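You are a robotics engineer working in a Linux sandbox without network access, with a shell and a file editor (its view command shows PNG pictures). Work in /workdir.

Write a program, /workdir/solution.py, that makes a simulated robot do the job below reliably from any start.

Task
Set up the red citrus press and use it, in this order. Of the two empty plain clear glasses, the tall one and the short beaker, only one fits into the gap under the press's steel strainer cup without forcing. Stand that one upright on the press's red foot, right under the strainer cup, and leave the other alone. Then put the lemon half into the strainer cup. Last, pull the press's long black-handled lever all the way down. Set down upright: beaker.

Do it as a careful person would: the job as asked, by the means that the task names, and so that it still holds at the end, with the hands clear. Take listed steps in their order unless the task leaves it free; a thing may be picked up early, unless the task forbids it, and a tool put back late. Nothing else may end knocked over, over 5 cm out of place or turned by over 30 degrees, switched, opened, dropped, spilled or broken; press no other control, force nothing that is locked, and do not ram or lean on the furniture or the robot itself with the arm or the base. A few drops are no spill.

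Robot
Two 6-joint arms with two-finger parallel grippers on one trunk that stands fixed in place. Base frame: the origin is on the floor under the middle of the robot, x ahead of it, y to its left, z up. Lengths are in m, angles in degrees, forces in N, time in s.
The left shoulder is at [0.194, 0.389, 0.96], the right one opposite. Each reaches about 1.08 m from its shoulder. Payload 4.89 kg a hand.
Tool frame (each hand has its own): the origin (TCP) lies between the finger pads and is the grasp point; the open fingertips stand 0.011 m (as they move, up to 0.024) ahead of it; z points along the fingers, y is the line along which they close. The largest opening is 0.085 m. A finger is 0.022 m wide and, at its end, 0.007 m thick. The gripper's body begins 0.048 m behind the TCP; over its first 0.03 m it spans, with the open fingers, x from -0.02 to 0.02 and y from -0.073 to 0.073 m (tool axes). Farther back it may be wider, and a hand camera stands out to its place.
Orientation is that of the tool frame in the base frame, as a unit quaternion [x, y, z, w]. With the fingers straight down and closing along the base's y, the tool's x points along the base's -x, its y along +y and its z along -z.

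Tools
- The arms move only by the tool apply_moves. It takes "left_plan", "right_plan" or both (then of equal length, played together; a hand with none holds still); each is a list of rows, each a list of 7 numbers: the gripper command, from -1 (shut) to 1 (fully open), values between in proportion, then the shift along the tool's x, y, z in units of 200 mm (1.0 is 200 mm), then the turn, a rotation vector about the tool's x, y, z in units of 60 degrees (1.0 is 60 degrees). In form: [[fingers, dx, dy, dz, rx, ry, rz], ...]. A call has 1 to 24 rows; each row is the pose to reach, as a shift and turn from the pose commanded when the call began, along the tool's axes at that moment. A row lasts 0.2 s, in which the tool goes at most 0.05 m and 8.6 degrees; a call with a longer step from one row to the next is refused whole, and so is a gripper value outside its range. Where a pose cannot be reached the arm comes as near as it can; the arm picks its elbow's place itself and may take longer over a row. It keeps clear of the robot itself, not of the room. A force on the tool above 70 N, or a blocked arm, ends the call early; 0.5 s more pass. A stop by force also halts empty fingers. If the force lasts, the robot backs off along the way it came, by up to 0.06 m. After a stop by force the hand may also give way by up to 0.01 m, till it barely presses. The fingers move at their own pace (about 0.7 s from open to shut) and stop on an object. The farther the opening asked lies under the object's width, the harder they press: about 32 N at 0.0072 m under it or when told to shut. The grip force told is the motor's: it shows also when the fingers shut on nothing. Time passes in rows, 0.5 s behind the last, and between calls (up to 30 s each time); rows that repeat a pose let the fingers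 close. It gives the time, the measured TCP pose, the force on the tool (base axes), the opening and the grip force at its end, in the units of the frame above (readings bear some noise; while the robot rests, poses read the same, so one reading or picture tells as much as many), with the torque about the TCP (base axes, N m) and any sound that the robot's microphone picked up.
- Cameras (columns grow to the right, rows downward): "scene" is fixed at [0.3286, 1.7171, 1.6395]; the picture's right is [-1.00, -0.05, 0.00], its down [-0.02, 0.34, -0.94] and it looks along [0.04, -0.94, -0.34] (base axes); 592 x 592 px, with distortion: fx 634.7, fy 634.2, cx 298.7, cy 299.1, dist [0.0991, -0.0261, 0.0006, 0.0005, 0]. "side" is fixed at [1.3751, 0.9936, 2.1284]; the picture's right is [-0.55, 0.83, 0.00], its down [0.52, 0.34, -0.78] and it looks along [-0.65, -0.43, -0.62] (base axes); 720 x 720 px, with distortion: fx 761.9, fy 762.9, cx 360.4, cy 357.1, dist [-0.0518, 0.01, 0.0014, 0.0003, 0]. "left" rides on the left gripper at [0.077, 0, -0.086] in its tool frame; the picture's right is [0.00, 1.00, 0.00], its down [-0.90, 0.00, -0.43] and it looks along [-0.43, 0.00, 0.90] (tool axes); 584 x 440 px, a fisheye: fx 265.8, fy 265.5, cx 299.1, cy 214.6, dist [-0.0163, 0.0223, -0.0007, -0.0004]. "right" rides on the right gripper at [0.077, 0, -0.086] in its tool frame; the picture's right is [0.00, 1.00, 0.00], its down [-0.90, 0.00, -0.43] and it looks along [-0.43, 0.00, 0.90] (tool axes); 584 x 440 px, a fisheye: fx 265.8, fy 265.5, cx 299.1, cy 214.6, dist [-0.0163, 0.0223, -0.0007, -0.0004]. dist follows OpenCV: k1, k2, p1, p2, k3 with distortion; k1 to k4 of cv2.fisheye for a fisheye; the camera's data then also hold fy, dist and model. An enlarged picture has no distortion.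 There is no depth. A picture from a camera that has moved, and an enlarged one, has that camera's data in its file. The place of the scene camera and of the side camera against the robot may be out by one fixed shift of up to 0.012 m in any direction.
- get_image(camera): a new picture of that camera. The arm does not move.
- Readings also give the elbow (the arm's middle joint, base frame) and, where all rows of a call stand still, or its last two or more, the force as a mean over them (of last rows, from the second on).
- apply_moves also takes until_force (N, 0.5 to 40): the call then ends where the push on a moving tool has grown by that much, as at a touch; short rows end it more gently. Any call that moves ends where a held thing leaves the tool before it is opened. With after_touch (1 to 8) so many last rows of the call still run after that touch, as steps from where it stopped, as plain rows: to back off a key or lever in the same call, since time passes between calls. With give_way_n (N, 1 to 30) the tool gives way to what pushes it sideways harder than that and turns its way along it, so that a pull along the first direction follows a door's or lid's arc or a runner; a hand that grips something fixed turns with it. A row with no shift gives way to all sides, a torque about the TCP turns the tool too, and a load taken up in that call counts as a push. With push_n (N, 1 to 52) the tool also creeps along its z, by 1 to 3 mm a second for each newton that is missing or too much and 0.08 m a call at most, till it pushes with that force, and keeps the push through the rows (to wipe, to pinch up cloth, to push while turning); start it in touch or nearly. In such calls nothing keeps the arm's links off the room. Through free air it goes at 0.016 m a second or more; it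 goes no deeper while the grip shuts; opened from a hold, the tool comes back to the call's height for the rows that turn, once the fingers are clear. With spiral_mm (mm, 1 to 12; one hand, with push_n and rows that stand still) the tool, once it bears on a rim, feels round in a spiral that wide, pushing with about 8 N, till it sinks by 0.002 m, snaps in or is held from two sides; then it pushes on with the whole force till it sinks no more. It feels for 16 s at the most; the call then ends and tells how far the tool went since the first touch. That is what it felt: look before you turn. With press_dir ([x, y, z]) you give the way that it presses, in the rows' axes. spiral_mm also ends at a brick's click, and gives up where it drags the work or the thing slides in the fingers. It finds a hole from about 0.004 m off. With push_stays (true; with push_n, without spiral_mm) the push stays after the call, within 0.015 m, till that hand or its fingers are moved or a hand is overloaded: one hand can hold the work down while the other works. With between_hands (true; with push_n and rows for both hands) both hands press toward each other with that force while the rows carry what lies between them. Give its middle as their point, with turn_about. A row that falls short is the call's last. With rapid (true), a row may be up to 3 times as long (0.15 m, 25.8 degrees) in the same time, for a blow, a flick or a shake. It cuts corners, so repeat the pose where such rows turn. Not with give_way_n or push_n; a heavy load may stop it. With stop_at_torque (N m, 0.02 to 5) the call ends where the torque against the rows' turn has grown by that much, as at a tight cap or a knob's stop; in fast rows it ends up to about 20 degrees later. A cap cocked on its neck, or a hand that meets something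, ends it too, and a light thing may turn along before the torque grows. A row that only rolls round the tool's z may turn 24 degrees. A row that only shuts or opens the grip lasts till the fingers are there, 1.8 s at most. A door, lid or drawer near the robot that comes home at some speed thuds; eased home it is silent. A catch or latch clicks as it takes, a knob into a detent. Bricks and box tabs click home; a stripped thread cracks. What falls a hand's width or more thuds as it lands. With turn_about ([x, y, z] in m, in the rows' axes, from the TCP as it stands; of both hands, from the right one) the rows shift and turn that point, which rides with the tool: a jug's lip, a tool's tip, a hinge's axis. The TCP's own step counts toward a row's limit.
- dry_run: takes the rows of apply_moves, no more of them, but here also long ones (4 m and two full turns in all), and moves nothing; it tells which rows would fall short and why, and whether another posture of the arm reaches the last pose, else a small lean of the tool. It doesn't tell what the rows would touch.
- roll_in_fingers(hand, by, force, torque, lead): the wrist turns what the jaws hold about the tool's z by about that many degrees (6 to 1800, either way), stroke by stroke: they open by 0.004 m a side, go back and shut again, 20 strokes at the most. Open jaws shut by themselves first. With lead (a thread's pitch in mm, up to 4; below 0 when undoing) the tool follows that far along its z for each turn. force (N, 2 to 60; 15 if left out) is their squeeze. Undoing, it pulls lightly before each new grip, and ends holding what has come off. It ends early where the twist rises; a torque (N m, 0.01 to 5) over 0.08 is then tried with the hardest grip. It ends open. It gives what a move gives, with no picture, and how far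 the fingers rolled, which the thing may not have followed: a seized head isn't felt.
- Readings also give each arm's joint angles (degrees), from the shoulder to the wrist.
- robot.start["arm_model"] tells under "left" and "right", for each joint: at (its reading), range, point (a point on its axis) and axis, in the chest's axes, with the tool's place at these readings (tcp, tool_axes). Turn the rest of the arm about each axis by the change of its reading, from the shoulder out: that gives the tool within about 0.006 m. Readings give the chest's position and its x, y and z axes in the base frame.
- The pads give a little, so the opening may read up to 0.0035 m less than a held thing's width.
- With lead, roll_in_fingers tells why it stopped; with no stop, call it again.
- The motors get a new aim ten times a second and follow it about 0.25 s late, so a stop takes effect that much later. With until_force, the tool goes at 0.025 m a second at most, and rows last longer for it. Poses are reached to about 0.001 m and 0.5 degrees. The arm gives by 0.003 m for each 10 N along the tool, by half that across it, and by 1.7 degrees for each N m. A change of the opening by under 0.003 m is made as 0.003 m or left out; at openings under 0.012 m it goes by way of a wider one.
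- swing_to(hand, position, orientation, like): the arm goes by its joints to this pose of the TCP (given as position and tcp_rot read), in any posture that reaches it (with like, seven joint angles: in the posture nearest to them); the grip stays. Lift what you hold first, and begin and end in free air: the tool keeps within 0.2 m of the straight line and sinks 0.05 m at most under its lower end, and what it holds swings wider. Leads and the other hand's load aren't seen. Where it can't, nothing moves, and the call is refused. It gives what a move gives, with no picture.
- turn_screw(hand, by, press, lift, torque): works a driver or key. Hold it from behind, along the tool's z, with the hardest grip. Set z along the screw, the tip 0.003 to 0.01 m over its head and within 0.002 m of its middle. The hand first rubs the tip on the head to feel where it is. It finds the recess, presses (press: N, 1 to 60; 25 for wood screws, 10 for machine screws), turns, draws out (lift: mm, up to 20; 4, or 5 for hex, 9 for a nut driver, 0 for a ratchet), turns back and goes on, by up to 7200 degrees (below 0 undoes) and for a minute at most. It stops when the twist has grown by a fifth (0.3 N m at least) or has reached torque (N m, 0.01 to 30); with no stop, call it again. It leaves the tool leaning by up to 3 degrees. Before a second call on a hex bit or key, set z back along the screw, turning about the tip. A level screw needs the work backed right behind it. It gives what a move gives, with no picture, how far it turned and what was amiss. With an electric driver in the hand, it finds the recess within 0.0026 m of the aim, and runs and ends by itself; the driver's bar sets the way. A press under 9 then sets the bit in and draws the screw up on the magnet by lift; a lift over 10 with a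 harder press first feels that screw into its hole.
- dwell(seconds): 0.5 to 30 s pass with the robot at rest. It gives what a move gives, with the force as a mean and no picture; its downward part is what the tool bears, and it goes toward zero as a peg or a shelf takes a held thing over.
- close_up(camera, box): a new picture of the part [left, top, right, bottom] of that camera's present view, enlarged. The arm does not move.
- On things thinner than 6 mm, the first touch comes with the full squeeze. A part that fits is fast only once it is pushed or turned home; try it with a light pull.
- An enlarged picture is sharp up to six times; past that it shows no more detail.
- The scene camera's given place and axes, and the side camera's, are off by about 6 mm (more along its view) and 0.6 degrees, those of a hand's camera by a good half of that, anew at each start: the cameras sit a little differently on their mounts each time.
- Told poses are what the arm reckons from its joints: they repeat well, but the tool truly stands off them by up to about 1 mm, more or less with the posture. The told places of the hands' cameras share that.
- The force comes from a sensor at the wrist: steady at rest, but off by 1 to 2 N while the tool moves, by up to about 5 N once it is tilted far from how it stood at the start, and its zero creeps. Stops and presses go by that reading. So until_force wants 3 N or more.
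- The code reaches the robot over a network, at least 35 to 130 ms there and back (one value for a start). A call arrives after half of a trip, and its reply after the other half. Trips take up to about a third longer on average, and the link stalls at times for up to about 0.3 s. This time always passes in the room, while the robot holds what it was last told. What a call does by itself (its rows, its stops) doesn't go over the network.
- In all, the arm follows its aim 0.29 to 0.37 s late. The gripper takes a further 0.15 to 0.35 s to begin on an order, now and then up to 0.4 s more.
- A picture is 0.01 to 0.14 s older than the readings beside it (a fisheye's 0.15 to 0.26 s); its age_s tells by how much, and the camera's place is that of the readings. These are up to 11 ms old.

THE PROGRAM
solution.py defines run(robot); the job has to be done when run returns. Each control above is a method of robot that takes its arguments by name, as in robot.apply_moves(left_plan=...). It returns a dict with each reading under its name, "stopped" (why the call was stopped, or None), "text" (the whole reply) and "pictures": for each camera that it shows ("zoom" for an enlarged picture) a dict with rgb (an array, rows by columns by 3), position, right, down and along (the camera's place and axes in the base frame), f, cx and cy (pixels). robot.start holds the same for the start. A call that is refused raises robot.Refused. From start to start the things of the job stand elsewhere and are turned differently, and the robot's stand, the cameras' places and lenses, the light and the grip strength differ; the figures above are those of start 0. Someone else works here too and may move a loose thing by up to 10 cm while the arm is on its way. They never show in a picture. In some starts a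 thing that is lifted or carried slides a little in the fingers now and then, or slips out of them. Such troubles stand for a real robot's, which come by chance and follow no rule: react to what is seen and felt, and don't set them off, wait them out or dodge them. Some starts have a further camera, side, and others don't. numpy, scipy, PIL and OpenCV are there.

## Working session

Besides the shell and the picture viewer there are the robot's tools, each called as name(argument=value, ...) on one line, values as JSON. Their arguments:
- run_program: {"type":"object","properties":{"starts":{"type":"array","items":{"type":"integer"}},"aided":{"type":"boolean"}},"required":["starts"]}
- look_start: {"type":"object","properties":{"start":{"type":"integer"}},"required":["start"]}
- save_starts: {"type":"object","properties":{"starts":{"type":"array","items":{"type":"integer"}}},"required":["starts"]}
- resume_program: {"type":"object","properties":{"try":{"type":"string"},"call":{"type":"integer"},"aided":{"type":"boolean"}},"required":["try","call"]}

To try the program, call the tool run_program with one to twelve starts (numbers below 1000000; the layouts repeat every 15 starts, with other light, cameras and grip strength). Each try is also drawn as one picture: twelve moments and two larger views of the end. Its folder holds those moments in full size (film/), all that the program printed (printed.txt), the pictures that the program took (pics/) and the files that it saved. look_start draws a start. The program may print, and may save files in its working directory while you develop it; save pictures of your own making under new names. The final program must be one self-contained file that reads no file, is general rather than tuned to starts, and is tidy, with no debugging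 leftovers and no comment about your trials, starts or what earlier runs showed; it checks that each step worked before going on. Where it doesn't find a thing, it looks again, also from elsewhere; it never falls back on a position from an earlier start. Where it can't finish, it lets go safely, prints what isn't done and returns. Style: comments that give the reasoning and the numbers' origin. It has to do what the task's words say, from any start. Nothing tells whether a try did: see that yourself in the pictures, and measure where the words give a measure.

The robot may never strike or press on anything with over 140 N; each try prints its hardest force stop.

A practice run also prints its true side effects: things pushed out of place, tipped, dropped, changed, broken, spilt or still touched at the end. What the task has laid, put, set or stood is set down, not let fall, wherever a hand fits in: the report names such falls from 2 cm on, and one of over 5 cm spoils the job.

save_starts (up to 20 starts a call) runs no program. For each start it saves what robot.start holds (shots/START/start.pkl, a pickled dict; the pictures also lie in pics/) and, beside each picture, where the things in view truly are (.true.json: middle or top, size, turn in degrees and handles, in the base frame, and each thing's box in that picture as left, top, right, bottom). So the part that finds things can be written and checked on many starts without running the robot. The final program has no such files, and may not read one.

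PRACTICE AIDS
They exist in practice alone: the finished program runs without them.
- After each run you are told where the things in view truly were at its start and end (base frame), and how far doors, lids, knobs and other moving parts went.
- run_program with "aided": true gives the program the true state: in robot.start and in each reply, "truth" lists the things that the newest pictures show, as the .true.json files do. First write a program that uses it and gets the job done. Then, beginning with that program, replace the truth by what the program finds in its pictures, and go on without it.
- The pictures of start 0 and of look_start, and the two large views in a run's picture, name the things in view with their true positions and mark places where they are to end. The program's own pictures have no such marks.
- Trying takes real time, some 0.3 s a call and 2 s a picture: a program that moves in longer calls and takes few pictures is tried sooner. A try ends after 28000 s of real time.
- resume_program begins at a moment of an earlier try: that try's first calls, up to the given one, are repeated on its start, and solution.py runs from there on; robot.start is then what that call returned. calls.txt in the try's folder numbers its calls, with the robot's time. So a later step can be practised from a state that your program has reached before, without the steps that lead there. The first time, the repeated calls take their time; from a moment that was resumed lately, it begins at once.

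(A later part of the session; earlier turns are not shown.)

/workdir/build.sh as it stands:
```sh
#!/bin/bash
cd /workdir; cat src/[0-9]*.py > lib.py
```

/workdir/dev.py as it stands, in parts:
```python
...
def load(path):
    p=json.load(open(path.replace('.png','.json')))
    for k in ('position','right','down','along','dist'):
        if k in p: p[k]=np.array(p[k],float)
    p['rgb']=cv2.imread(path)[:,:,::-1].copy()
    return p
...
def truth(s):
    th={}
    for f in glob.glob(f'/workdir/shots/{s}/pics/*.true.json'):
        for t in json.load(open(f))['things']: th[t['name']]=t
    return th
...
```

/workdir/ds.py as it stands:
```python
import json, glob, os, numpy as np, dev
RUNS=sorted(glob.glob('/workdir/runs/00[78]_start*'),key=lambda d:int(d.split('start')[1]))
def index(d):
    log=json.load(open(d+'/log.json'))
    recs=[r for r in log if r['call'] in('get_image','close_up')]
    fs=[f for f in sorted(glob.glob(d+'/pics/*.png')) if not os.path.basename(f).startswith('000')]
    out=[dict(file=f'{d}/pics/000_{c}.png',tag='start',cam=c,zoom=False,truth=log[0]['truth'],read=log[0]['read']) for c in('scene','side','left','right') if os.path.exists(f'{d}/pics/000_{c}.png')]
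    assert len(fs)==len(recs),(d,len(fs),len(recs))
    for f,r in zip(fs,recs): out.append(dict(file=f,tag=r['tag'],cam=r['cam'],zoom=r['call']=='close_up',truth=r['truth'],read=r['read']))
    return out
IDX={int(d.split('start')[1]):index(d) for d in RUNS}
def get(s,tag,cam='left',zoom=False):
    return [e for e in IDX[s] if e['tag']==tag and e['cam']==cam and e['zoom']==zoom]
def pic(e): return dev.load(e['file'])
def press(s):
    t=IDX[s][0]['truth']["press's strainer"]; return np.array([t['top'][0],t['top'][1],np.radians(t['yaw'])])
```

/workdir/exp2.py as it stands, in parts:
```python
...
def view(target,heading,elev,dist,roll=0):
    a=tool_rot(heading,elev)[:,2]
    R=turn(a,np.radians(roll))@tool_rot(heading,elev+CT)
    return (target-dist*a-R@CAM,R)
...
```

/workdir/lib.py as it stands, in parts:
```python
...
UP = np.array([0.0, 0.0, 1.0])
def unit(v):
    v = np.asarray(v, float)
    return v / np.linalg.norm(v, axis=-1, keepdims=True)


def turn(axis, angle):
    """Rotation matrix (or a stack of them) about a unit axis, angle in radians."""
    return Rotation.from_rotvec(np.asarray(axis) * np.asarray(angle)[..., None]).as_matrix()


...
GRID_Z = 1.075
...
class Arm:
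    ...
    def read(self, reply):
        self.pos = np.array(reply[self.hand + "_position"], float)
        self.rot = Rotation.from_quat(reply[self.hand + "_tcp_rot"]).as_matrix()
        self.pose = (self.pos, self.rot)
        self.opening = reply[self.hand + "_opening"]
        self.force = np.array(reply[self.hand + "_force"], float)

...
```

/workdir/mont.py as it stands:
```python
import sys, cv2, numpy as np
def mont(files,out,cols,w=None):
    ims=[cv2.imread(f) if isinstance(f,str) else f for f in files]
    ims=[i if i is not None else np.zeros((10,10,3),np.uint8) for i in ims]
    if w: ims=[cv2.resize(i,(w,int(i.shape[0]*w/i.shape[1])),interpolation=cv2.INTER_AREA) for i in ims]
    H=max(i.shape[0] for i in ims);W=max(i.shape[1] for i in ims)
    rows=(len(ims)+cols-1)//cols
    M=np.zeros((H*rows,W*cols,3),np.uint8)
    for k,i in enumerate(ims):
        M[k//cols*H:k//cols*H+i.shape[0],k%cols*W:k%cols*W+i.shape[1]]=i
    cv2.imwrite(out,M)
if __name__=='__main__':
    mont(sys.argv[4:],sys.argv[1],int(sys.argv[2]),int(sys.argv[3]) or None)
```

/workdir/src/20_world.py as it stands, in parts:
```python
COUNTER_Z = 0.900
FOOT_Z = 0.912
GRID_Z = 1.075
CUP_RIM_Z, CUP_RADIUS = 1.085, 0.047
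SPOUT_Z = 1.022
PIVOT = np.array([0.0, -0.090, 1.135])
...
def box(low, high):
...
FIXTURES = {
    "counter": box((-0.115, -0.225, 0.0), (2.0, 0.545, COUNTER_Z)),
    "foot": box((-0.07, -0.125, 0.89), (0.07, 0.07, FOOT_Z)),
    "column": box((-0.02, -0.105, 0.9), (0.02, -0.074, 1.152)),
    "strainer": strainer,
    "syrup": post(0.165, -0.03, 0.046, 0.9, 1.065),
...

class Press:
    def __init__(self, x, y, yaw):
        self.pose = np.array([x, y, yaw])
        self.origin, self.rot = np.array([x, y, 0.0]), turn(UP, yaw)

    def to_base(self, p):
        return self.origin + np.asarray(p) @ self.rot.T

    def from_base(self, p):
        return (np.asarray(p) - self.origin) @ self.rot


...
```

View /workdir/v/c.jpg

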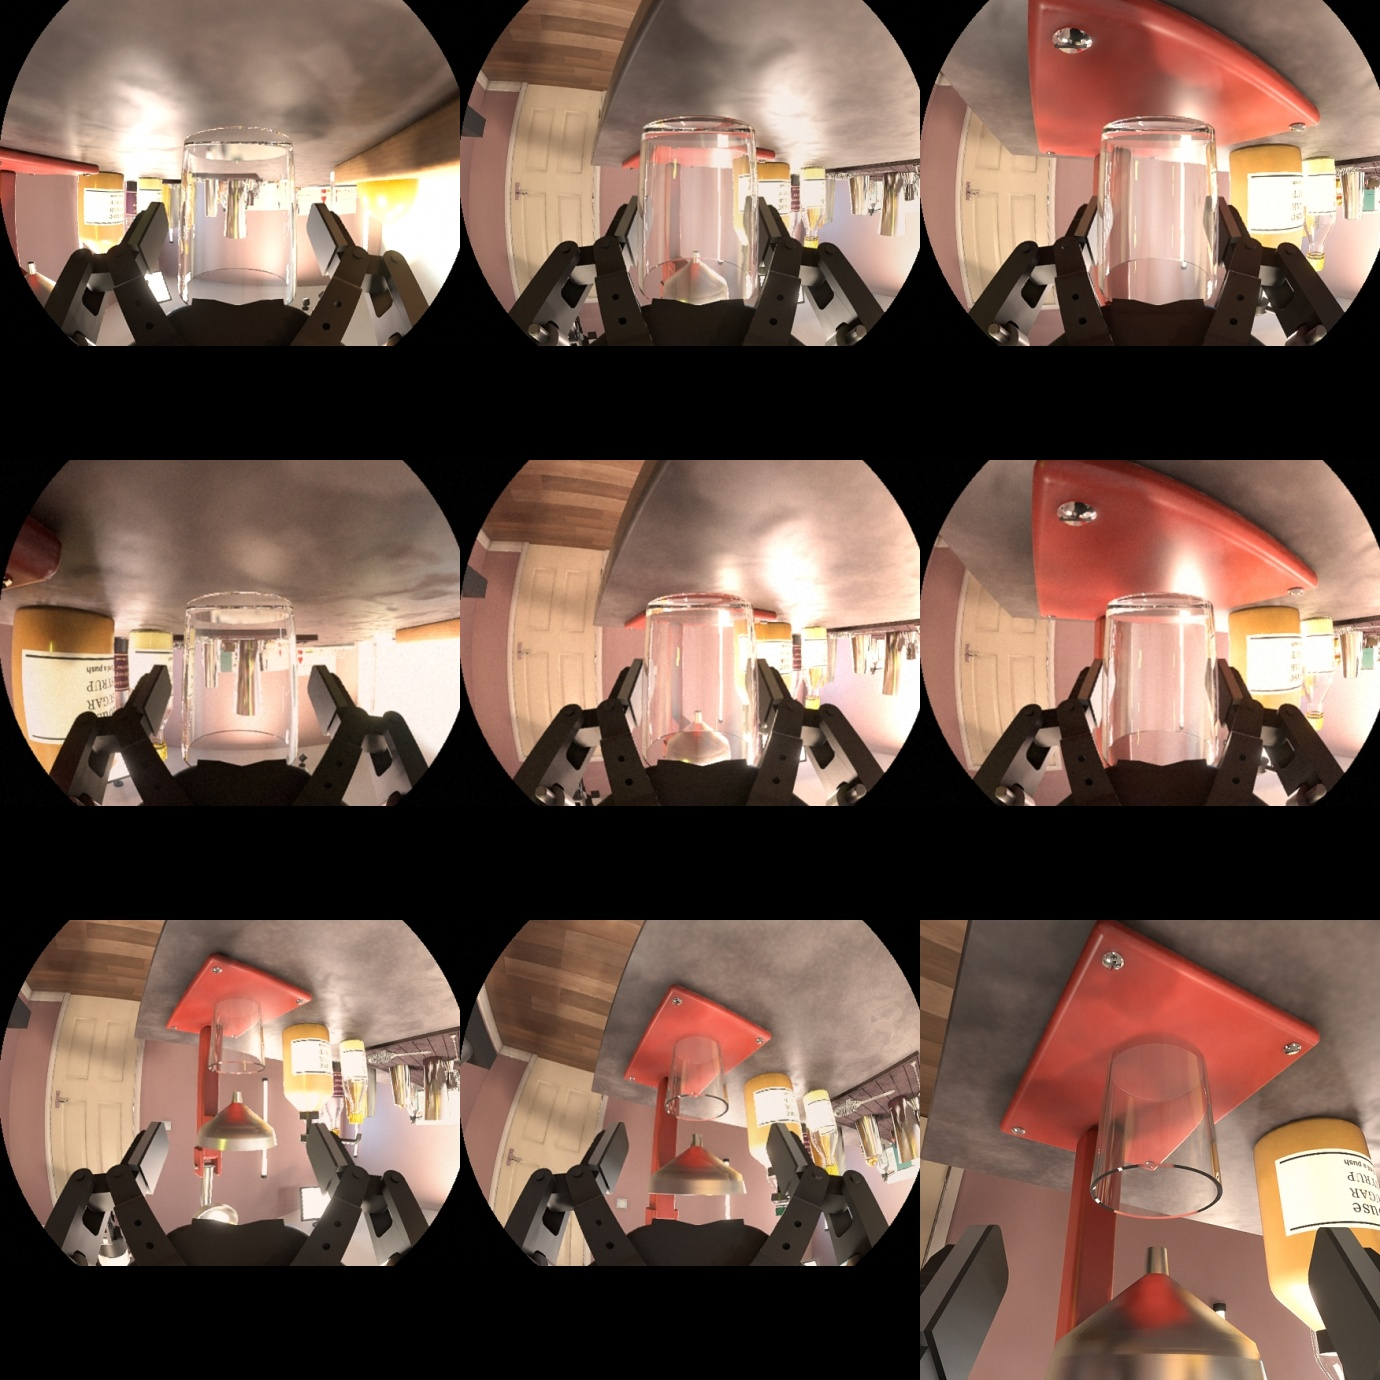

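```bash
cd /workdir
sed -i 's/class Press:/class Frame:/' src/20_world.py
cat > src/40_vision.py <<'EOF'


class View:
    """One picture with the geometry of its camera."""

    def __init__(self, picture, tool=None, mount=np.zeros(6)):
        self.picture, self.tool, self.mount = picture, tool, mount
        self.rgb = np.asarray(picture["rgb"], np.float32)
        self.f = picture["f"]

    def camera(self, mount=None):
        mount = self.mount if mount is None else mount
        position = np.array(self.picture["position"], float)
        axes = np.array([self.picture[k] for k in ("right", "down", "along")], float).T
        if self.tool is None:
            return position, axes
        return position + self.tool @ mount[:3], Rotation.from_rotvec(self.tool @ mount[3:]).as_matrix() @ axes

    def project(self, points, mount=None):
        position, axes = self.camera(mount)
        x, y, z = np.moveaxis((np.asarray(points, float) - position) @ axes, -1, 0)
        r, k = np.hypot(x, y) + 1e-12, self.picture.get("dist")
        if self.picture.get("model") == "fisheye":
            t = np.arctan2(r, z)
            scale = t * np.polyval([*k[::-1], 1], t * t) / r
            a, b, seen = x * scale, y * scale, t < 1.1
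        else:
            seen = r < 3 * z if k is None else r < z
            a, b = x / np.maximum(z, 1e-6), y / np.maximum(z, 1e-6)
            if k is not None:
                r2 = a * a + b * b
                scale = np.polyval([k[4], k[1], k[0], 1], r2)
                a, b = (a * scale + 2 * k[2] * a * b + k[3] * (r2 + 2 * a * a),
                        b * scale + 2 * k[3] * a * b + k[2] * (r2 + 2 * b * b))
        pixels = np.stack([self.picture["cx"] + self.f * a, self.picture["cy"] + self.picture.get("fy", self.f) * b], -1)
        return np.where(seen[..., None], pixels, -1e4)

    def sample(self, image, points):
        """Values of an image at a 2-D array of points; NaN outside the picture."""
        pixels = self.project(points).astype(np.float32)
        return cv2.remap(image, pixels, None, cv2.INTER_LINEAR, borderValue=[np.nan] * 4)

    def scale(self, point):
        """Pixels per metre at a point."""
        position = self.camera()[0]
        across = unit(np.cross(point - position, UP) + 1e-9) * 0.001
        return np.linalg.norm(self.project(point + across) - self.project(point)) / 0.001


def grid(middle, half, step):
    """A level array of points round a middle; rows run along x, columns along y."""
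    x, y = (np.arange(-round(h / step), round(h / step) + 1) * step for h in np.broadcast_to(half, 2))
    return np.asarray(middle, float) + np.stack(np.broadcast_arrays(x[:, None], y[None], 0.0), -1)


def mean_seen(maps):
    """The mean over those of several maps that hold a value, else 0."""
    return np.nansum(maps, 0) / np.maximum(np.isfinite(maps).sum(0), 1)


def peak(score):
    return np.unravel_index(np.argmax(score), score.shape)


def contrast(image, inside, around):
    """At every place, the mean over a shape less the mean over its surround."""
    kernel = inside / inside.sum() - around / around.sum()
    return cv2.filter2D(image.astype(np.float32), -1, kernel.astype(np.float32), borderType=cv2.BORDER_REPLICATE)


def match_rectangle(image, step, low, high, yaws, bonus=0.0):
    """Score, index and yaw of the best place for a rectangle that is brighter than its surround."""
    patch = grid([0, 0, 0], np.hypot(*np.maximum(np.abs(low), np.abs(high))) + 0.03, step)
    shape, best = box((*low, -1), (*high, 1)), []
    for yaw in yaws:
        outside = shape(patch @ turn(UP, yaw))
        score = bonus + contrast(image, outside < 0, (outside > 0) & (outside < 0.025))
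        best.append((score.max(), peak(score), yaw))
    return max(best)


def redness(view):
    r, g, b = np.moveaxis(cv2.GaussianBlur(view.rgb, (0, 0), 0.8), -1, 0)
    return (r - np.maximum(g, b)) / (r + 15)


def find_press(views, near=None):
    if near is None:
        step, yaws = 0.008, np.radians(np.arange(0, 360, 5))
        places = grid([0.7, 0, 0], (0.6, 1.1), step)
    else:
        step, yaws = 0.003, near.yaw + np.radians(np.arange(-40, 41, 2))
        places = grid(near.to_base(PIVOT * [1, 1, 0]), 0.3, step)
    red = [np.clip((redness(view) - 0.25) / 0.2, 0, 1) for view in views]

    def red_at(z):
        return mean_seen([view.sample(image, places + z * UP) for view, image in zip(views, red)])
    column = np.mean([red_at(z) for z in np.arange(0.94, 1.13, 0.03)], 0)
    score, index, yaw = match_rectangle(red_at(FOOT_Z), step, FOOT_LOW - PIVOT[:2], FOOT_HIGH - PIVOT[:2], yaws, column / 2)
    x, y, _ = places[index] - turn(UP, yaw) @ PIVOT
    return Frame(x, y, yaw), score
EOF
python3 - <<'EOF'
import re
s=open('/workdir/src/20_world.py').read()
s=s.replace("FOOT_Z = 0.912\n","FOOT_Z = 0.912\nFOOT_LOW, FOOT_HIGH = np.array([-0.070, -0.125]), np.array([0.070, 0.070])\n")
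s=s.replace("self.pose = np.array([x, y, yaw])","self.pose, self.yaw = np.array([x, y, yaw]), yaw")
open('/workdir/src/20_world.py','w').write(s)
EOF
./build.sh; cat > t1.py <<'EOF'
import ds, dev, time
from lib import *
np.set_printoptions(precision=3,suppress=True,linewidth=150)
for s in range(15):
    t=dev.truth(s)["press's strainer"]; T=np.array([t['top'][0],t['top'][1],np.radians(t['yaw'])])
    V={c:View(dev.load(f'/workdir/shots/{s}/pics/000_{c}.png')) for c in('scene','side','left','right')}
    def err(f): e=f.pose-T; return f"{e[0]*1e3:5.0f}{e[1]*1e3:5.0f}{(np.degrees(e[2])+180)%360-180:5.0f}"
    out=[]
    for cams in (('scene','side','left','right'),('scene','left','right'),('scene',)):
        f,sc=find_press([V[c] for c in cams]); out.append(f'{err(f)} {sc:.2f}')
    if s in ds.IDX:
        f,sc=find_press([View(ds.pic(ds.get(s,'survey')[0]))],Frame(*(T+[.03,-.04,.21]))); out.append(f'{err(f)} {sc:.2f}')
    print(s,' | '.join(out))
EOF
ls shots/0/pics; time python3 t1.py
```

```text
000_left.json
000_left.png
000_left.true.json
000_right.json
000_right.png
000_right.true.json
000_scene.json
000_scene.png
000_scene.true.json
000_side.json
000_side.png
000_side.true.json
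0     2   -1   -5 0.82 |     8    4  -10 0.69 |   -20   58    0 0.86 |     1   -1   -6 1.24
1     0   -4    0 0.99 |    -8   -4    0 1.12 |     8    4    0 0.98 |    -8   -3   -6 1.26
2     2   -0    0 1.14 |    -6   -0    0 1.14 |    10   16   -5 1.12 |    -5   -6   -6 1.26
3    -6   -0    0 1.18 |    -6   -8    0 1.21 |    -6    8    0 1.23
4    -8   -0    0 0.94 |    -8   -0    0 1.22 |    -8   -0    0 1.17 |    -8   -3   -6 1.23
5    -8   -6    0 1.03 |    -8   -6    0 0.98 |     0   26    0 1.07 |    -5    3   -6 1.27
6     2    1  -10 0.93 |    -6    2   -5 1.00 |    10    2   -5 0.89 |    -8   -6   -8 1.23
7    57   30  -45 0.51 |    41   37  -35 0.66 |    -7   20    0 0.82 |    -8    5   -6 1.19
8     2   -4    0 0.98 |     2   -4   -5 1.08 |    10   20    0 1.15 |    -2   -6   -6 1.26
9     0    4    0 1.09 |    -8    4    0 1.14 |     8   12    5 1.20 |    -8    0   -6 1.27
10     0    2    0 0.89 |    -8    2    0 1.00 |     0   18    5 1.00 |   -11    0   -6 1.23
11     2    2    0 1.05 |     2   -6    0 1.04 |    10   18    0 1.12 |    -2   -3   -6 1.25
12    -8   -6    0 1.00 |    -8   -6    0 0.97 |     8   18    0 0.92 |    -8    0   -6 1.26
13     8   -6    0 1.09 |     0   -6    0 1.04 |    24   -6    0 1.03 |     1    0   -6 1.27
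14    -8   -4    0 1.04 |    -8   -4    0 1.05 |    32   27  -10 1.08 |    -8   -6   -8 1.21
real	0m14.996s
user	0m15.019s
sys	0m0.108s
```

```bash
cd /workdir && python3 mont.py v/c.jpg 4 380 shots/7/pics/000_{scene,side,left,right}.png shots/0/pics/000_{scene,side,left,right}.png
```

```text
(no output)
```

View /workdir/v/c.jpg

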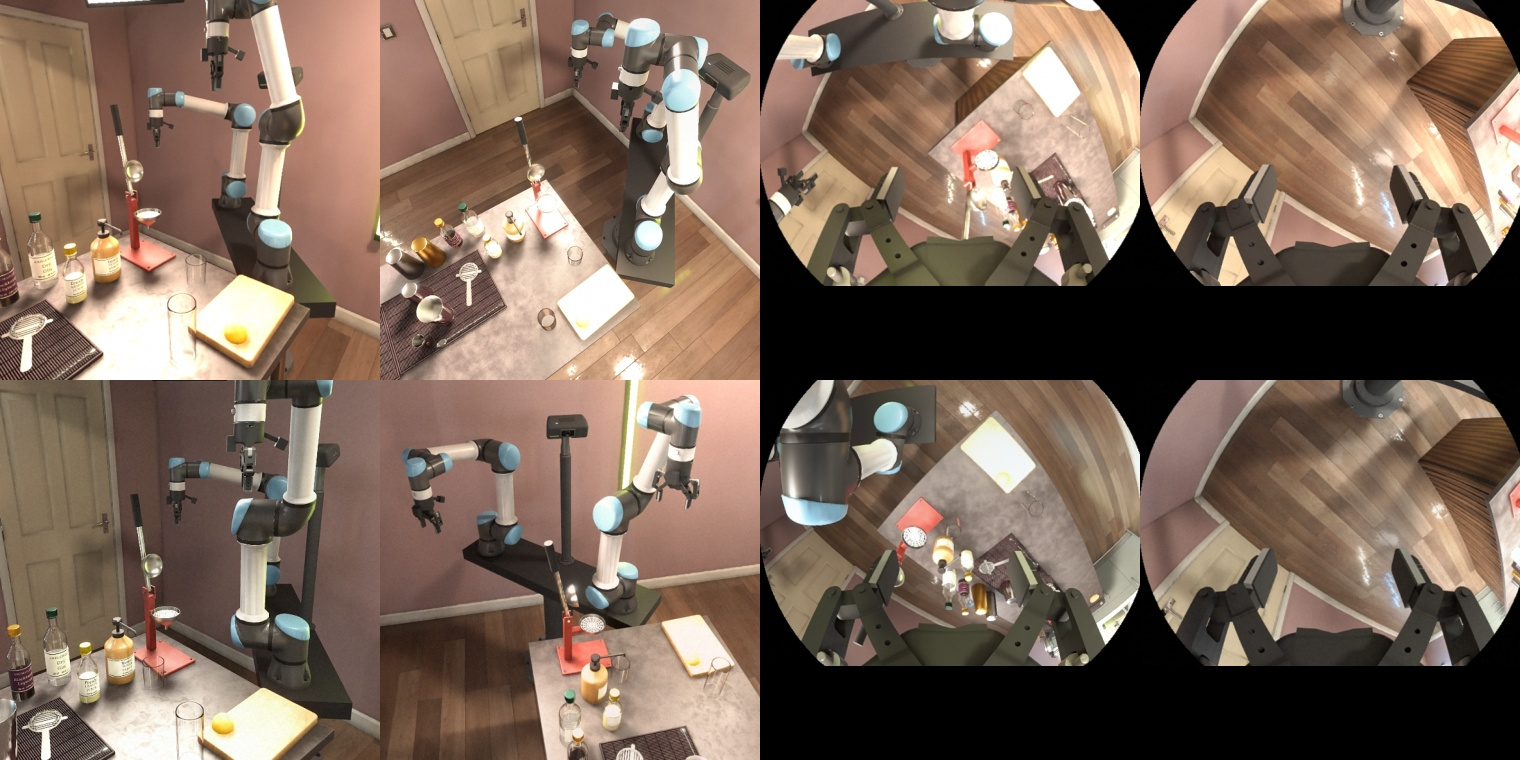

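```bash
cd /workdir && python3 - <<'EOF'
s=open('/workdir/src/40_vision.py').read()
s=s.replace("return (r - np.maximum(g, b)) / (r + 15)","return (r - np.maximum(g, b) - 0.7 * np.abs(g - b)) / (r + 15)")
s=s.replace("np.clip((redness(view) - 0.25) / 0.2, 0, 1)","np.clip((redness(view) - 0.15) / 0.22, 0, 1)")
open('/workdir/src/40_vision.py','w').write(s)
EOF
./build.sh; python3 t1.py; cat > t2.py <<'EOF'
import ds, dev
from lib import *
from mont import mont
ims=[]
for s in (0,6,13):
    pr=Frame(*ds.press(s))
    for e in (ds.get(s,'survey','left',True)[0],ds.get(s,'pressA')[0],ds.get(s,'pressB')[0]):
        v=View(ds.pic(e))
        ims.append(np.nan_to_num(v.sample(v.rgb,pr.to_base(grid([0,0,GRID_Z],0.06,0.0005))))[:,:,::-1].astype(np.uint8))
        ims.append(np.nan_to_num(v.sample(v.rgb,pr.to_base(grid([0,-0.03,FOOT_Z],0.12,0.001))))[:,:,::-1].astype(np.uint8))
mont(ims,'v/c.jpg',6)
EOF
python3 t2.py
```

```text
0     2   -1   -5 0.91 |     8    4  -10 0.81 |   -28   58    0 1.02 |     1   -1   -6 1.26
1     0   -4    0 1.08 |    -8   -4    0 1.18 |     8   -4    0 1.11 |    -8   -3   -6 1.27
2     2   -0    0 1.18 |    -6   -0    0 1.20 |    10   16   -5 1.24 |    -5   -6   -6 1.26
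3    -6   -0    0 1.23 |    -6   -8    0 1.24 |    -6    8    0 1.24
4    -8   -0    0 0.96 |    -8   -0    0 1.23 |    -8   -0    0 1.18 |    -8   -3   -6 1.25
5    -8   -6    0 1.05 |    -8   -6    0 1.02 |     0   26    0 1.19 |    -5    3   -6 1.25
6     2    1  -10 0.97 |    -6    2   -5 1.02 |    10    2    0 0.89 |   -11   -6   -6 1.25
7     1   20    0 0.56 |    49   38  -40 0.70 |    -7   20    0 0.91 |    -8    5   -6 1.23
8     2   -4    0 1.09 |     2   -4   -5 1.16 |    10   28    0 1.31 |    -2   -6   -6 1.26
9     0    4    0 1.16 |     0    4    0 1.19 |     8   12    5 1.22 |    -8    0   -6 1.26
10     0    2    0 0.96 |    -8    2    0 1.08 |     0   18    5 1.09 |   -11    0   -6 1.24
11     2    2    0 1.13 |     2    2    0 1.13 |    10   18    0 1.27 |    -2    0   -6 1.25
12    -8   -6    0 1.00 |    -8   -6    0 0.98 |     8   10   -5 0.92 |    -8    0   -6 1.26
13     8   -6    0 1.15 |     0   -6    5 1.10 |    24    2   -5 1.18 |     1    0   -6 1.27
14    -8   -4    0 1.05 |    -8   -4    0 1.04 |    24   20   -5 1.07 |    -8   -6   -8 1.22
```

View /workdir/v/c.jpg

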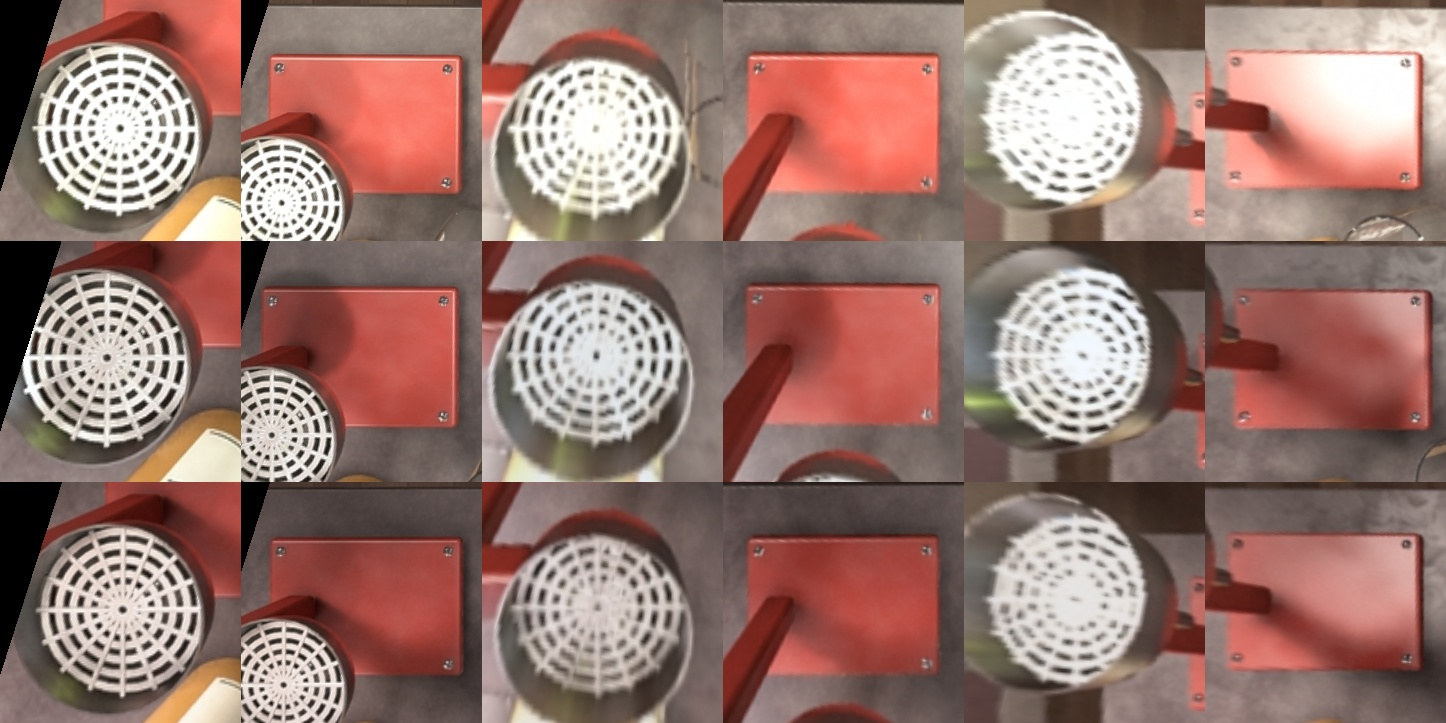

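```bash
cd /workdir && cat > t2.py <<'EOF'
import ds, dev
from lib import *
np.set_printoptions(precision=2,suppress=True,linewidth=200)
prof=[]
for s in (0,13,4,5):
    pr=Frame(*ds.press(s)); v=View(ds.pic(ds.get(s,'survey','left',True)[0]))
    g=grid([0,0,GRID_Z],0.05,0.0004); im=np.nan_to_num(v.sample(v.rgb[...,1].copy(),pr.to_base(g)))
    # centre by symmetry
    best=[]
    for i in range(-15,16):
        for j in range(-15,16):
            r=np.hypot(g[...,0]-i*.0004,g[...,1]-j*.0004); b=(r/0.001).astype(int); m=b<36
            p=np.bincount(b[m],im[m])/np.bincount(b[m]); best.append((np.abs(np.diff(p[8:])).sum(),i,j))
    _,i,j=max(best); r=np.hypot(g[...,0]-i*.0004,g[...,1]-j*.0004); b=(r/0.001).astype(int); m=b<44
    print(i,j,(np.bincount(b[m],im[m])/np.bincount(b[m])).astype(int))
EOF
python3 t2.py
```

```text
10 0 [ 65 134 236 254 254 254 252 239 230 247 253 253 231 182 166 179 236 254 254 233 161 135 153 223 253 254 236 153 121 128 207 252 254 240 155 102 110 181 229 215 194 131  93  88]
9 3 [ 49 108 204 225 221 223 218 206 198 212 217 219 198 152 137 152 203 219 219 195 130 106 131 195 218 219 196 118  93 108 181 212 213 196 118  78  92 156 184 168 143  87  63  61]
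-3 -5 [ 66 118 231 254 254 254 250 236 225 243 250 251 232 179 159 166 224 251 251 236 163 128 140 203 249 251 241 163 119 117 181 245 250 245 177 105 102 151 222 217 198 147  93  85]
1 8 [ 59 126 213 237 237 238 236 227 218 228 235 237 219 173 155 164 214 236 237 221 157 122 141 199 236 238 226 155 113 117 182 231 235 229 163 101 102 154 207 201 183 133  88  82]
```

```bash
cd /workdir && cat >> src/40_vision.py <<'EOF'


def find_grid(view, press):
    """The middle of the strainer's grid, whose white rings lie 0.007 m apart, or None."""
    step = 0.0005
    places = press.to_base(grid([0, 0, GRID_Z], 0.065, step))
    patch = view.sample(view.rgb.mean(2), places)
    r = np.linalg.norm(grid([0, 0, 0], 0.037, step), axis=-1)
    rings = np.cos(2 * np.pi * (r - 0.004) / 0.007) * ((r > 0.009) & (r < 0.037))
    match = cv2.matchTemplate(np.nan_to_num(patch, nan=128), rings.astype(np.float32), cv2.TM_CCOEFF_NORMED)
    index = tuple(np.array(peak(match)) + len(rings) // 2)
    return places[index], match.max()


def find_screw(view, press, screw):
    """A screw head near its expected place: a spot that differs from the paint around it, or None."""
    step = 0.0005
    places = press.to_base(grid(screw, 0.02, step))
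    patch = view.sample(view.rgb, places)
    if np.isnan(patch).any():
        return None, 0
    r = np.linalg.norm(grid([0, 0, 0], 0.009, step), axis=-1)
    odd = np.linalg.norm(patch - cv2.medianBlur(patch.astype(np.uint8), 41), axis=-1)
    score = contrast(np.minimum(odd / 60, 1), r < 0.0045, (r > 0.0055) & (r < 0.009))
    return places[peak(score)], score.max()


def fit_press(sightings, press):
    """Press pose and camera mount error that best explain (view, point on the press, point as found)."""
    pixels = [view.project(found) for view, _, found in sightings]
    scales = [view.scale(found) for view, _, found in sightings]

    def misfit(x):
        frame = Frame(*x[:3])
        seen = [(view.project(frame.to_base(point), x[3:]) - pixel) / scale / 0.0007
                for (view, point, _), pixel, scale in zip(sightings, pixels, scales)]
        return np.concatenate([*seen, x[3:6] / 0.003, x[6:] / 0.005])
    fit = least_squares(misfit, [*press.pose, *np.zeros(6)], loss="soft_l1", x_scale=0.01)
    return Frame(*fit.x[:3]), fit.x[3:], np.linalg.norm(fit.fun[:-6].reshape(-1, 2), axis=1) * 0.0007


def rim_scores(view, middles, radius, blur):
    """How much of a thin level ring shows round each middle of a 2-D array, from 0 to 1."""
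    sigma = max(blur * view.scale(middles.mean((0, 1))), 0.9)
    image = cv2.GaussianBlur(np.log(view.rgb.mean(2) + 20), (0, 0), sigma)
    bends = np.stack([cv2.Sobel(image, -1, *order, ksize=3) for order in ((2, 0), (1, 1), (0, 2))], -1) * sigma ** 2 / 4
    angles, total = np.radians(np.arange(0, 360, 9)), 0
    ring = [middles + radius * np.array([np.cos(a), np.sin(a), 0]) for a in angles]
    pixels = [view.project(points).astype(np.float32) for points in ring]
    for k, here in enumerate(pixels):
        tx, ty = np.moveaxis(unit(pixels[k - 1] - pixels[(k + 1) % len(ring)] + 1e-6), -1, 0)
        xx, xy, yy = np.moveaxis(cv2.remap(bends, here, None, cv2.INTER_LINEAR), -1, 0)
        across = np.abs(xx * ty * ty - 2 * xy * tx * ty + yy * tx * tx)
        along = np.abs(xx * tx * tx + 2 * xy * tx * ty + yy * ty * ty)
        total = total + (across - along) / (across + along + RIM_FLOOR)
    return total / len(ring)


RIM_FLOOR = 0.02
EOF
cat >> src/20_world.py <<'EOF'
SCREWS = np.array([[u, v, 0.913] for u in (-0.056, 0.056) for v in (0.056, -0.112)])
EOF
./build.sh; cat > t3.py <<'EOF'
import ds, dev, pickle
from lib import *
np.set_printoptions(precision=1,suppress=True,linewidth=200)
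def V(e,mount=np.zeros(6)): return View(ds.pic(e),Rotation.from_quat(e['read']['left_tcp_rot']).as_matrix(),mount)
if __name__=='__main__':
  M={}
  for s in ds.IDX:
    T=ds.press(s); pr=Frame(*(T+[.003,-.004,.02])); S=[]; q=[]
    for e in (ds.get(s,'survey','left',True)[0],ds.get(s,'pressA')[0],ds.get(s,'pressB')[0]):
        v=V(e); p,sc=find_grid(v,pr); q.append(f'G{sc:.2f}')
        if sc>0.1: S.append((v,np.array([0,0,GRID_Z]),p))
        for k in SCREWS:
            p,sc=find_screw(v,pr,k); q.append(f'{sc:.2f}')
            if sc>0.3: S.append((v,k,p))
    f,m,res=fit_press(S,pr); M[s]=m
    print(s,' '.join(q),'err',(f.pose-T)*[1e3,1e3,57.3],'mount',m*[1e3,1e3,1e3,57.3,57.3,57.3],'res',np.median(res*1e3).round(1),np.sort(res*1e3)[-2:])
  pickle.dump(M,open('mounts.pkl','wb'))
EOF
python3 t3.py
```

```text
Traceback (most recent call last):
  File "/workdir/t3.py", line 10, in <module>
    v=V(e); p,sc=find_grid(v,pr); q.append(f'G{sc:.2f}')
  File "/workdir/t3.py", line 4, in V
    def V(e,mount=np.zeros(6)): return View(ds.pic(e),Rotation.from_quat(e['read']['left_tcp_rot']).as_matrix(),mount)
                                                                         ~~~~~~~~~^^^^^^^^^^^^^^^^
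KeyError: 'left_tcp_rot'
```

```bash
cd /workdir && python3 -c "
import ds
for e in (ds.get(4,'survey')[0],ds.get(4,'survey','left',True)[0],ds.get(4,'beakerlook')[0],ds.get(4,'beakerlook','left',True)[0],ds.get(4,'start','scene')[0],ds.get(4,'fixed','scene',True)[0]):
    p=ds.pic(e); print({k:(v.shape if k=='rgb' else v) for k,v in p.items()}, e['read'])
" | cut -c1-600
```

```text
{'position': array([0.5604, 0.2098, 1.3721]), 'right': array([-0.0016,  1.    ,  0.0017]), 'down': array([9.068e-01, 8.000e-04, 4.217e-01]), 'along': array([ 0.4217,  0.0022, -0.9068]), 'f': 265.8, 'cx': 299.1, 'cy': 214.6, 'fy': 265.5, 'dist': array([-0.0163,  0.0223, -0.0007, -0.0004]), 'model': 'fisheye', 'age_s': 0.227, 'rgb': (440, 584, 3)} {}
{'position': array([0.5606, 0.2099, 1.372 ]), 'right': array([-0.0017,  1.    ,  0.0014]), 'down': array([0.9068, 0.001 , 0.4216]), 'along': array([ 0.4216,  0.002 , -0.9068]), 'f': 387.8, 'cx': 294.5, 'cy': 293.3, 'age_s': 0.23, 'rgb': (584, 584, 3)} {}
{'position': array([0.7199, 0.165 , 1.1398]), 'right': array([-3.457e-01,  9.383e-01, -9.000e-04]), 'down': array([0.7176, 0.265 , 0.644 ]), 'along': array([ 0.6046,  0.2221, -0.7649]), 'f': 265.8, 'cx': 299.1, 'cy': 214.6, 'fy': 265.5, 'dist': array([-0.0163,  0.0223, -0.0007, -0.0004]), 'model': 'fisheye', 'age_s': 0.252, 'rgb': (440, 584, 3)} {}
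{'position': array([0.7199, 0.1649, 1.1398]), 'right': array([-3.459e-01,  9.383e-01, -7.000e-04]), 'down': array([0.7176, 0.2651, 0.644 ]), 'along': array([ 0.6044,  0.2223, -0.765 ]), 'f': 441.4, 'cx': 296.0, 'cy': 315.2, 'age_s': 0.246, 'rgb': (584, 584, 3)} {}
{'position': array([ 1.4273, -0.4139,  1.5788]), 'right': array([0.4984, 0.867 , 0.    ]), 'down': array([ 0.2493, -0.1433, -0.9578]), 'along': array([-0.8304,  0.4773, -0.2875]), 'f': 560.0, 'cx': 298.7, 'cy': 299.1, 'fy': 559.6, 'dist': array([ 0.0991, -0.0261,  0.0006,  0.0005,  0.    ]), 'model': 'radial', 'age_s': 0.076, 'rgb': (592, 592, 3)} {}
{'position': array([ 1.4273, -0.4139,  1.5788]), 'right': array([0.4984, 0.867 , 0.    ]), 'down': array([ 0.2493, -0.1433, -0.9578]), 'along': array([-0.8304,  0.4773, -0.2875]), 'f': 1004.6, 'cx': 83.7, 'cy': 79.1, 'age_s': 0.099, 'rgb': (592, 592, 3)} {}
```

```bash
cd /workdir && python3 - <<'EOF'
s=open('/workdir/src/40_vision.py').read()
s=s.replace("""picture, tool=None, mount=np.zeros(6)):
        self.picture, self.tool, self.mount = picture, tool, mount""","""picture, mount=np.zeros(6)):
        self.picture, self.mount = picture, mount""")
s=s.replace("""        if self.tool is None:
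            return position, axes
        return position + self.tool @ mount[:3], Rotation.from_rotvec(self.tool @ mount[3:]).as_matrix() @ axes""","""        return position + axes @ mount[:3], axes @ Rotation.from_rotvec(mount[3:]).as_matrix()""")
open('/workdir/src/40_vision.py','w').write(s)
s=open('/workdir/t3.py').read()
s=s.replace("Rotation.from_quat(e['read']['left_tcp_rot']).as_matrix(),","")
open('/workdir/t3.py','w').write(s)
EOF
./build.sh; python3 t3.py
```

```text
0 G0.61 0.73 0.00 0.74 0.52 G0.43 0.66 0.66 0.53 0.58 G0.31 0.53 0.59 0.67 0.60 err [ 0.1 -0.  -0.3] mount [ 2.6 -3.  -5.6  0.1 -0.1  0.1] res 0.7 [14.2 15.6]
1 G0.62 0.79 0.00 0.74 0.60 G0.46 0.68 0.61 0.70 0.58 G0.35 0.39 0.51 0.58 0.59 err [0.3 0.7 0.1] mount [ 5.3  0.6 -3.5 -0.  -0.1 -0. ] res 1.1 [12.8 17. ]
2 G0.51 0.78 0.00 0.71 0.65 G0.33 0.68 0.56 0.54 0.52 G0.25 0.45 0.44 0.58 0.39 err [2.8 2.9 0.3] mount [ 8.3 -1.1  1.6 -0.2 -0.1  0.3] res 1.9 [11.7 18.2]
4 G0.59 0.74 0.00 0.75 0.69 G0.46 0.72 0.65 0.66 0.57 G0.33 0.45 0.44 0.52 0.63 err [ 0.3  0.4 -0. ] mount [ 3.5  2.6  0.4  0.  -0.3  0.4] res 0.8 [13.6 16.4]
5 G0.59 0.79 0.66 0.78 0.63 G0.35 0.72 0.65 0.72 0.36 G0.28 0.30 0.36 0.68 0.59 err [1.4 1.9 0.2] mount [ 1.3 -0.8  1.8 -0.1 -0.5 -0.3] res 1.0 [14.1 20.6]
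6 G0.44 0.77 0.00 0.76 0.60 G0.37 0.64 0.65 0.67 0.55 G0.28 0.47 0.36 0.59 0.58 err [-0.7 -1.   0.3] mount [ 2.7  1.9  4.8 -0.  -0.1  0.4] res 1.3 [12.3 15.6]
7 G0.50 0.85 0.00 0.73 0.43 G0.25 0.74 0.63 0.59 0.47 G0.14 0.61 0.77 0.60 0.72 err [-0.3 -0.6 -0.1] mount [ -3.7  -0.9 -10.   -0.2  -0.    0.5] res 1.2 [12.4 21.9]
8 G0.44 0.80 0.00 0.73 0.38 G0.31 0.73 0.60 0.53 0.61 G0.27 0.39 0.44 0.60 0.56 err [2.3 0.1 0.1] mount [ 3.4 -1.8  0.7 -0.1 -0.1 -0. ] res 1.0 [ 9.7 13.6]
9 G0.54 0.80 0.63 0.74 0.65 G0.39 0.70 0.77 0.59 0.41 G0.33 0.39 0.43 0.73 0.54 err [-0.1  1.  -0.2] mount [-0.2 -0.8  2.9 -0.3 -0.   0.1] res 0.7 [14.2 20.2]
10 G0.48 0.79 0.00 0.74 0.63 G0.24 0.63 0.60 0.73 0.42 G0.18 0.41 0.36 0.58 0.60 err [-0.5 -0.2  0.3] mount [ 3.3  2.2  6.8 -0.  -0.6  0.3] res 1.4 [16.  23.6]
11 G0.24 0.80 0.00 0.68 0.44 G0.14 0.70 0.61 0.55 0.50 G0.12 0.47 0.47 0.64 0.56 err [ 0.9 -3.3 -0.6] mount [-5.9 -2.5  7.9 -0.1  0.1  0.8] res 1.2 [17.1 17.3]
12 G0.59 0.81 0.64 0.76 0.63 G0.41 0.69 0.70 0.67 0.44 G0.33 0.44 0.47 0.67 0.52 err [1.  0.8 0.4] mount [ 1.4  0.2  3.2 -0.2 -0.5 -0.2] res 1.5 [12.6 16.7]
13 G0.61 0.77 0.00 0.70 0.42 G0.45 0.68 0.72 0.64 0.56 G0.35 0.47 0.67 0.52 0.54 err [ 1.4 -0.1 -0.2] mount [ 0.8  0.4 -4.   0.4  0.1  0.1] res 1.4 [18.7 19.2]
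14 G0.36 0.78 0.00 0.74 0.66 G0.24 0.68 0.51 0.65 0.46 G0.18 0.45 0.46 0.62 0.48 err [ 0.4 -0.5 -0.2] mount [ 3.3  2.9  6.5  0.1 -0.1  0.3] res 1.0 [13.3 16.7]
```

```bash
cd /workdir && cat >> src/40_vision.py <<'EOF'


def in_sight(view, press, point):
    """Whether no part of the press stands between the camera and a point on it."""
    eye = press.from_base(view.camera()[0])
    line = point + np.arange(0.02, 0.3, 0.004)[:, None] * unit(eye - point)
    return min(FIXTURES[name](line).min() for name in ("column", "bracket", "strainer", "syrup")) > 0.015
EOF
sed -i 's|    "strainer": strainer,|    "bracket": box((-0.011, -0.075, 1.055), (0.011, -0.04, 1.08)),\n    "strainer": strainer,|' src/20_world.py; ./build.sh; cat > t4.py <<'EOF'
import ds, dev, pickle
from lib import *
from t3 import V
np.set_printoptions(precision=1,suppress=True,linewidth=200)
D=[]
for n,s in enumerate(ds.IDX):
    pr=Frame(*ds.press(s))
    for e in (ds.get(s,'survey','left',True)[0],ds.get(s,'pressA')[0],ds.get(s,'pressB')[0]):
        v=V(e); p,sc=find_grid(v,pr); D.append((n,pr,v,4,v.project(p),v.scale(p)))
        for i,k in enumerate(SCREWS):
            if not in_sight(v,pr,k): continue
            p,sc=find_screw(v,pr,k)
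            if sc>0.3: D.append((n,pr,v,i,v.project(p),v.scale(p)))
N=len(ds.IDX)
def f(x):
    P=np.array([[u*x[0],v,x[3]] for u in(-1,1) for v in(x[1],x[2])]+[[0,0,x[4]]]); m=x[5:].reshape(N,6)
    return np.concatenate([(v.project(pr.to_base(P[i]),m[n])-px)/sc/.0005 for n,pr,v,i,px,sc in D]+[(m/[.003,.003,.003,.005,.005,.005]).ravel()])
r=least_squares(f,[.056,.056,-.112,.913,1.075]+[0]*6*N,loss='soft_l1',x_scale=.01,max_nfev=25)
print(r.x[:5]*1e3); res=np.linalg.norm(r.fun[:2*len(D)].reshape(-1,2),axis=1)*.5
print(np.percentile(res,[50,75,90,95,100]),[(list(ds.IDX)[d[0]],d[3]) for d,e in zip(D,res) if e>3])
print(r.x[5:].reshape(N,6)*[1e3,1e3,1e3,57.3,57.3,57.3])
pickle.dump(dict(zip(ds.IDX,r.x[5:].reshape(N,6))),open('mounts.pkl','wb'))
EOF
time python3 t4.py
```

```text
[  56.8   56.  -112.6  909.4 1073.7]
[ 0.5  1.1  3.   9.5 22.9] [(1, 0), (2, 0), (2, 2), (2, 3), (4, 0), (4, 2), (5, 0), (6, 0), (7, 4), (8, 0), (9, 0), (10, 0), (11, 4), (11, 0), (12, 0), (13, 0), (14, 2)]
[[  1.4  -3.5  -5.8   0.3   0.2  -0.3]
 [  3.3  -0.8  -4.2  -0.    0.2  -0.2]
 [  4.2  -2.6   2.1   0.    0.    0.2]
 [  1.6   3.2   1.6   0.3  -0.    0.2]
 [ -2.4  -1.6   0.9   0.1  -0.2  -0.2]
 [  2.    1.    5.9   0.    0.2  -0. ]
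 [ -1.8  -2.1 -11.7  -0.2  -0.1   0.1]
 [  0.3  -2.    1.7   0.4   0.3   0.1]
 [ -2.5  -1.4   2.3  -0.1   0.3  -0.2]
 [  0.9   1.    6.2  -0.   -0.1  -0. ]
 [ -3.7  -4.7   8.6   0.1   0.2   0.5]
 [ -0.4  -0.4   3.2  -0.1  -0.3  -0.3]
 [  0.5  -1.1  -4.5   0.6   0.1  -0. ]
 [  0.5   2.3   6.7   0.3   0.4  -0. ]]
real	0m6.143s
user	0m7.240s
sys	0m0.252s
```

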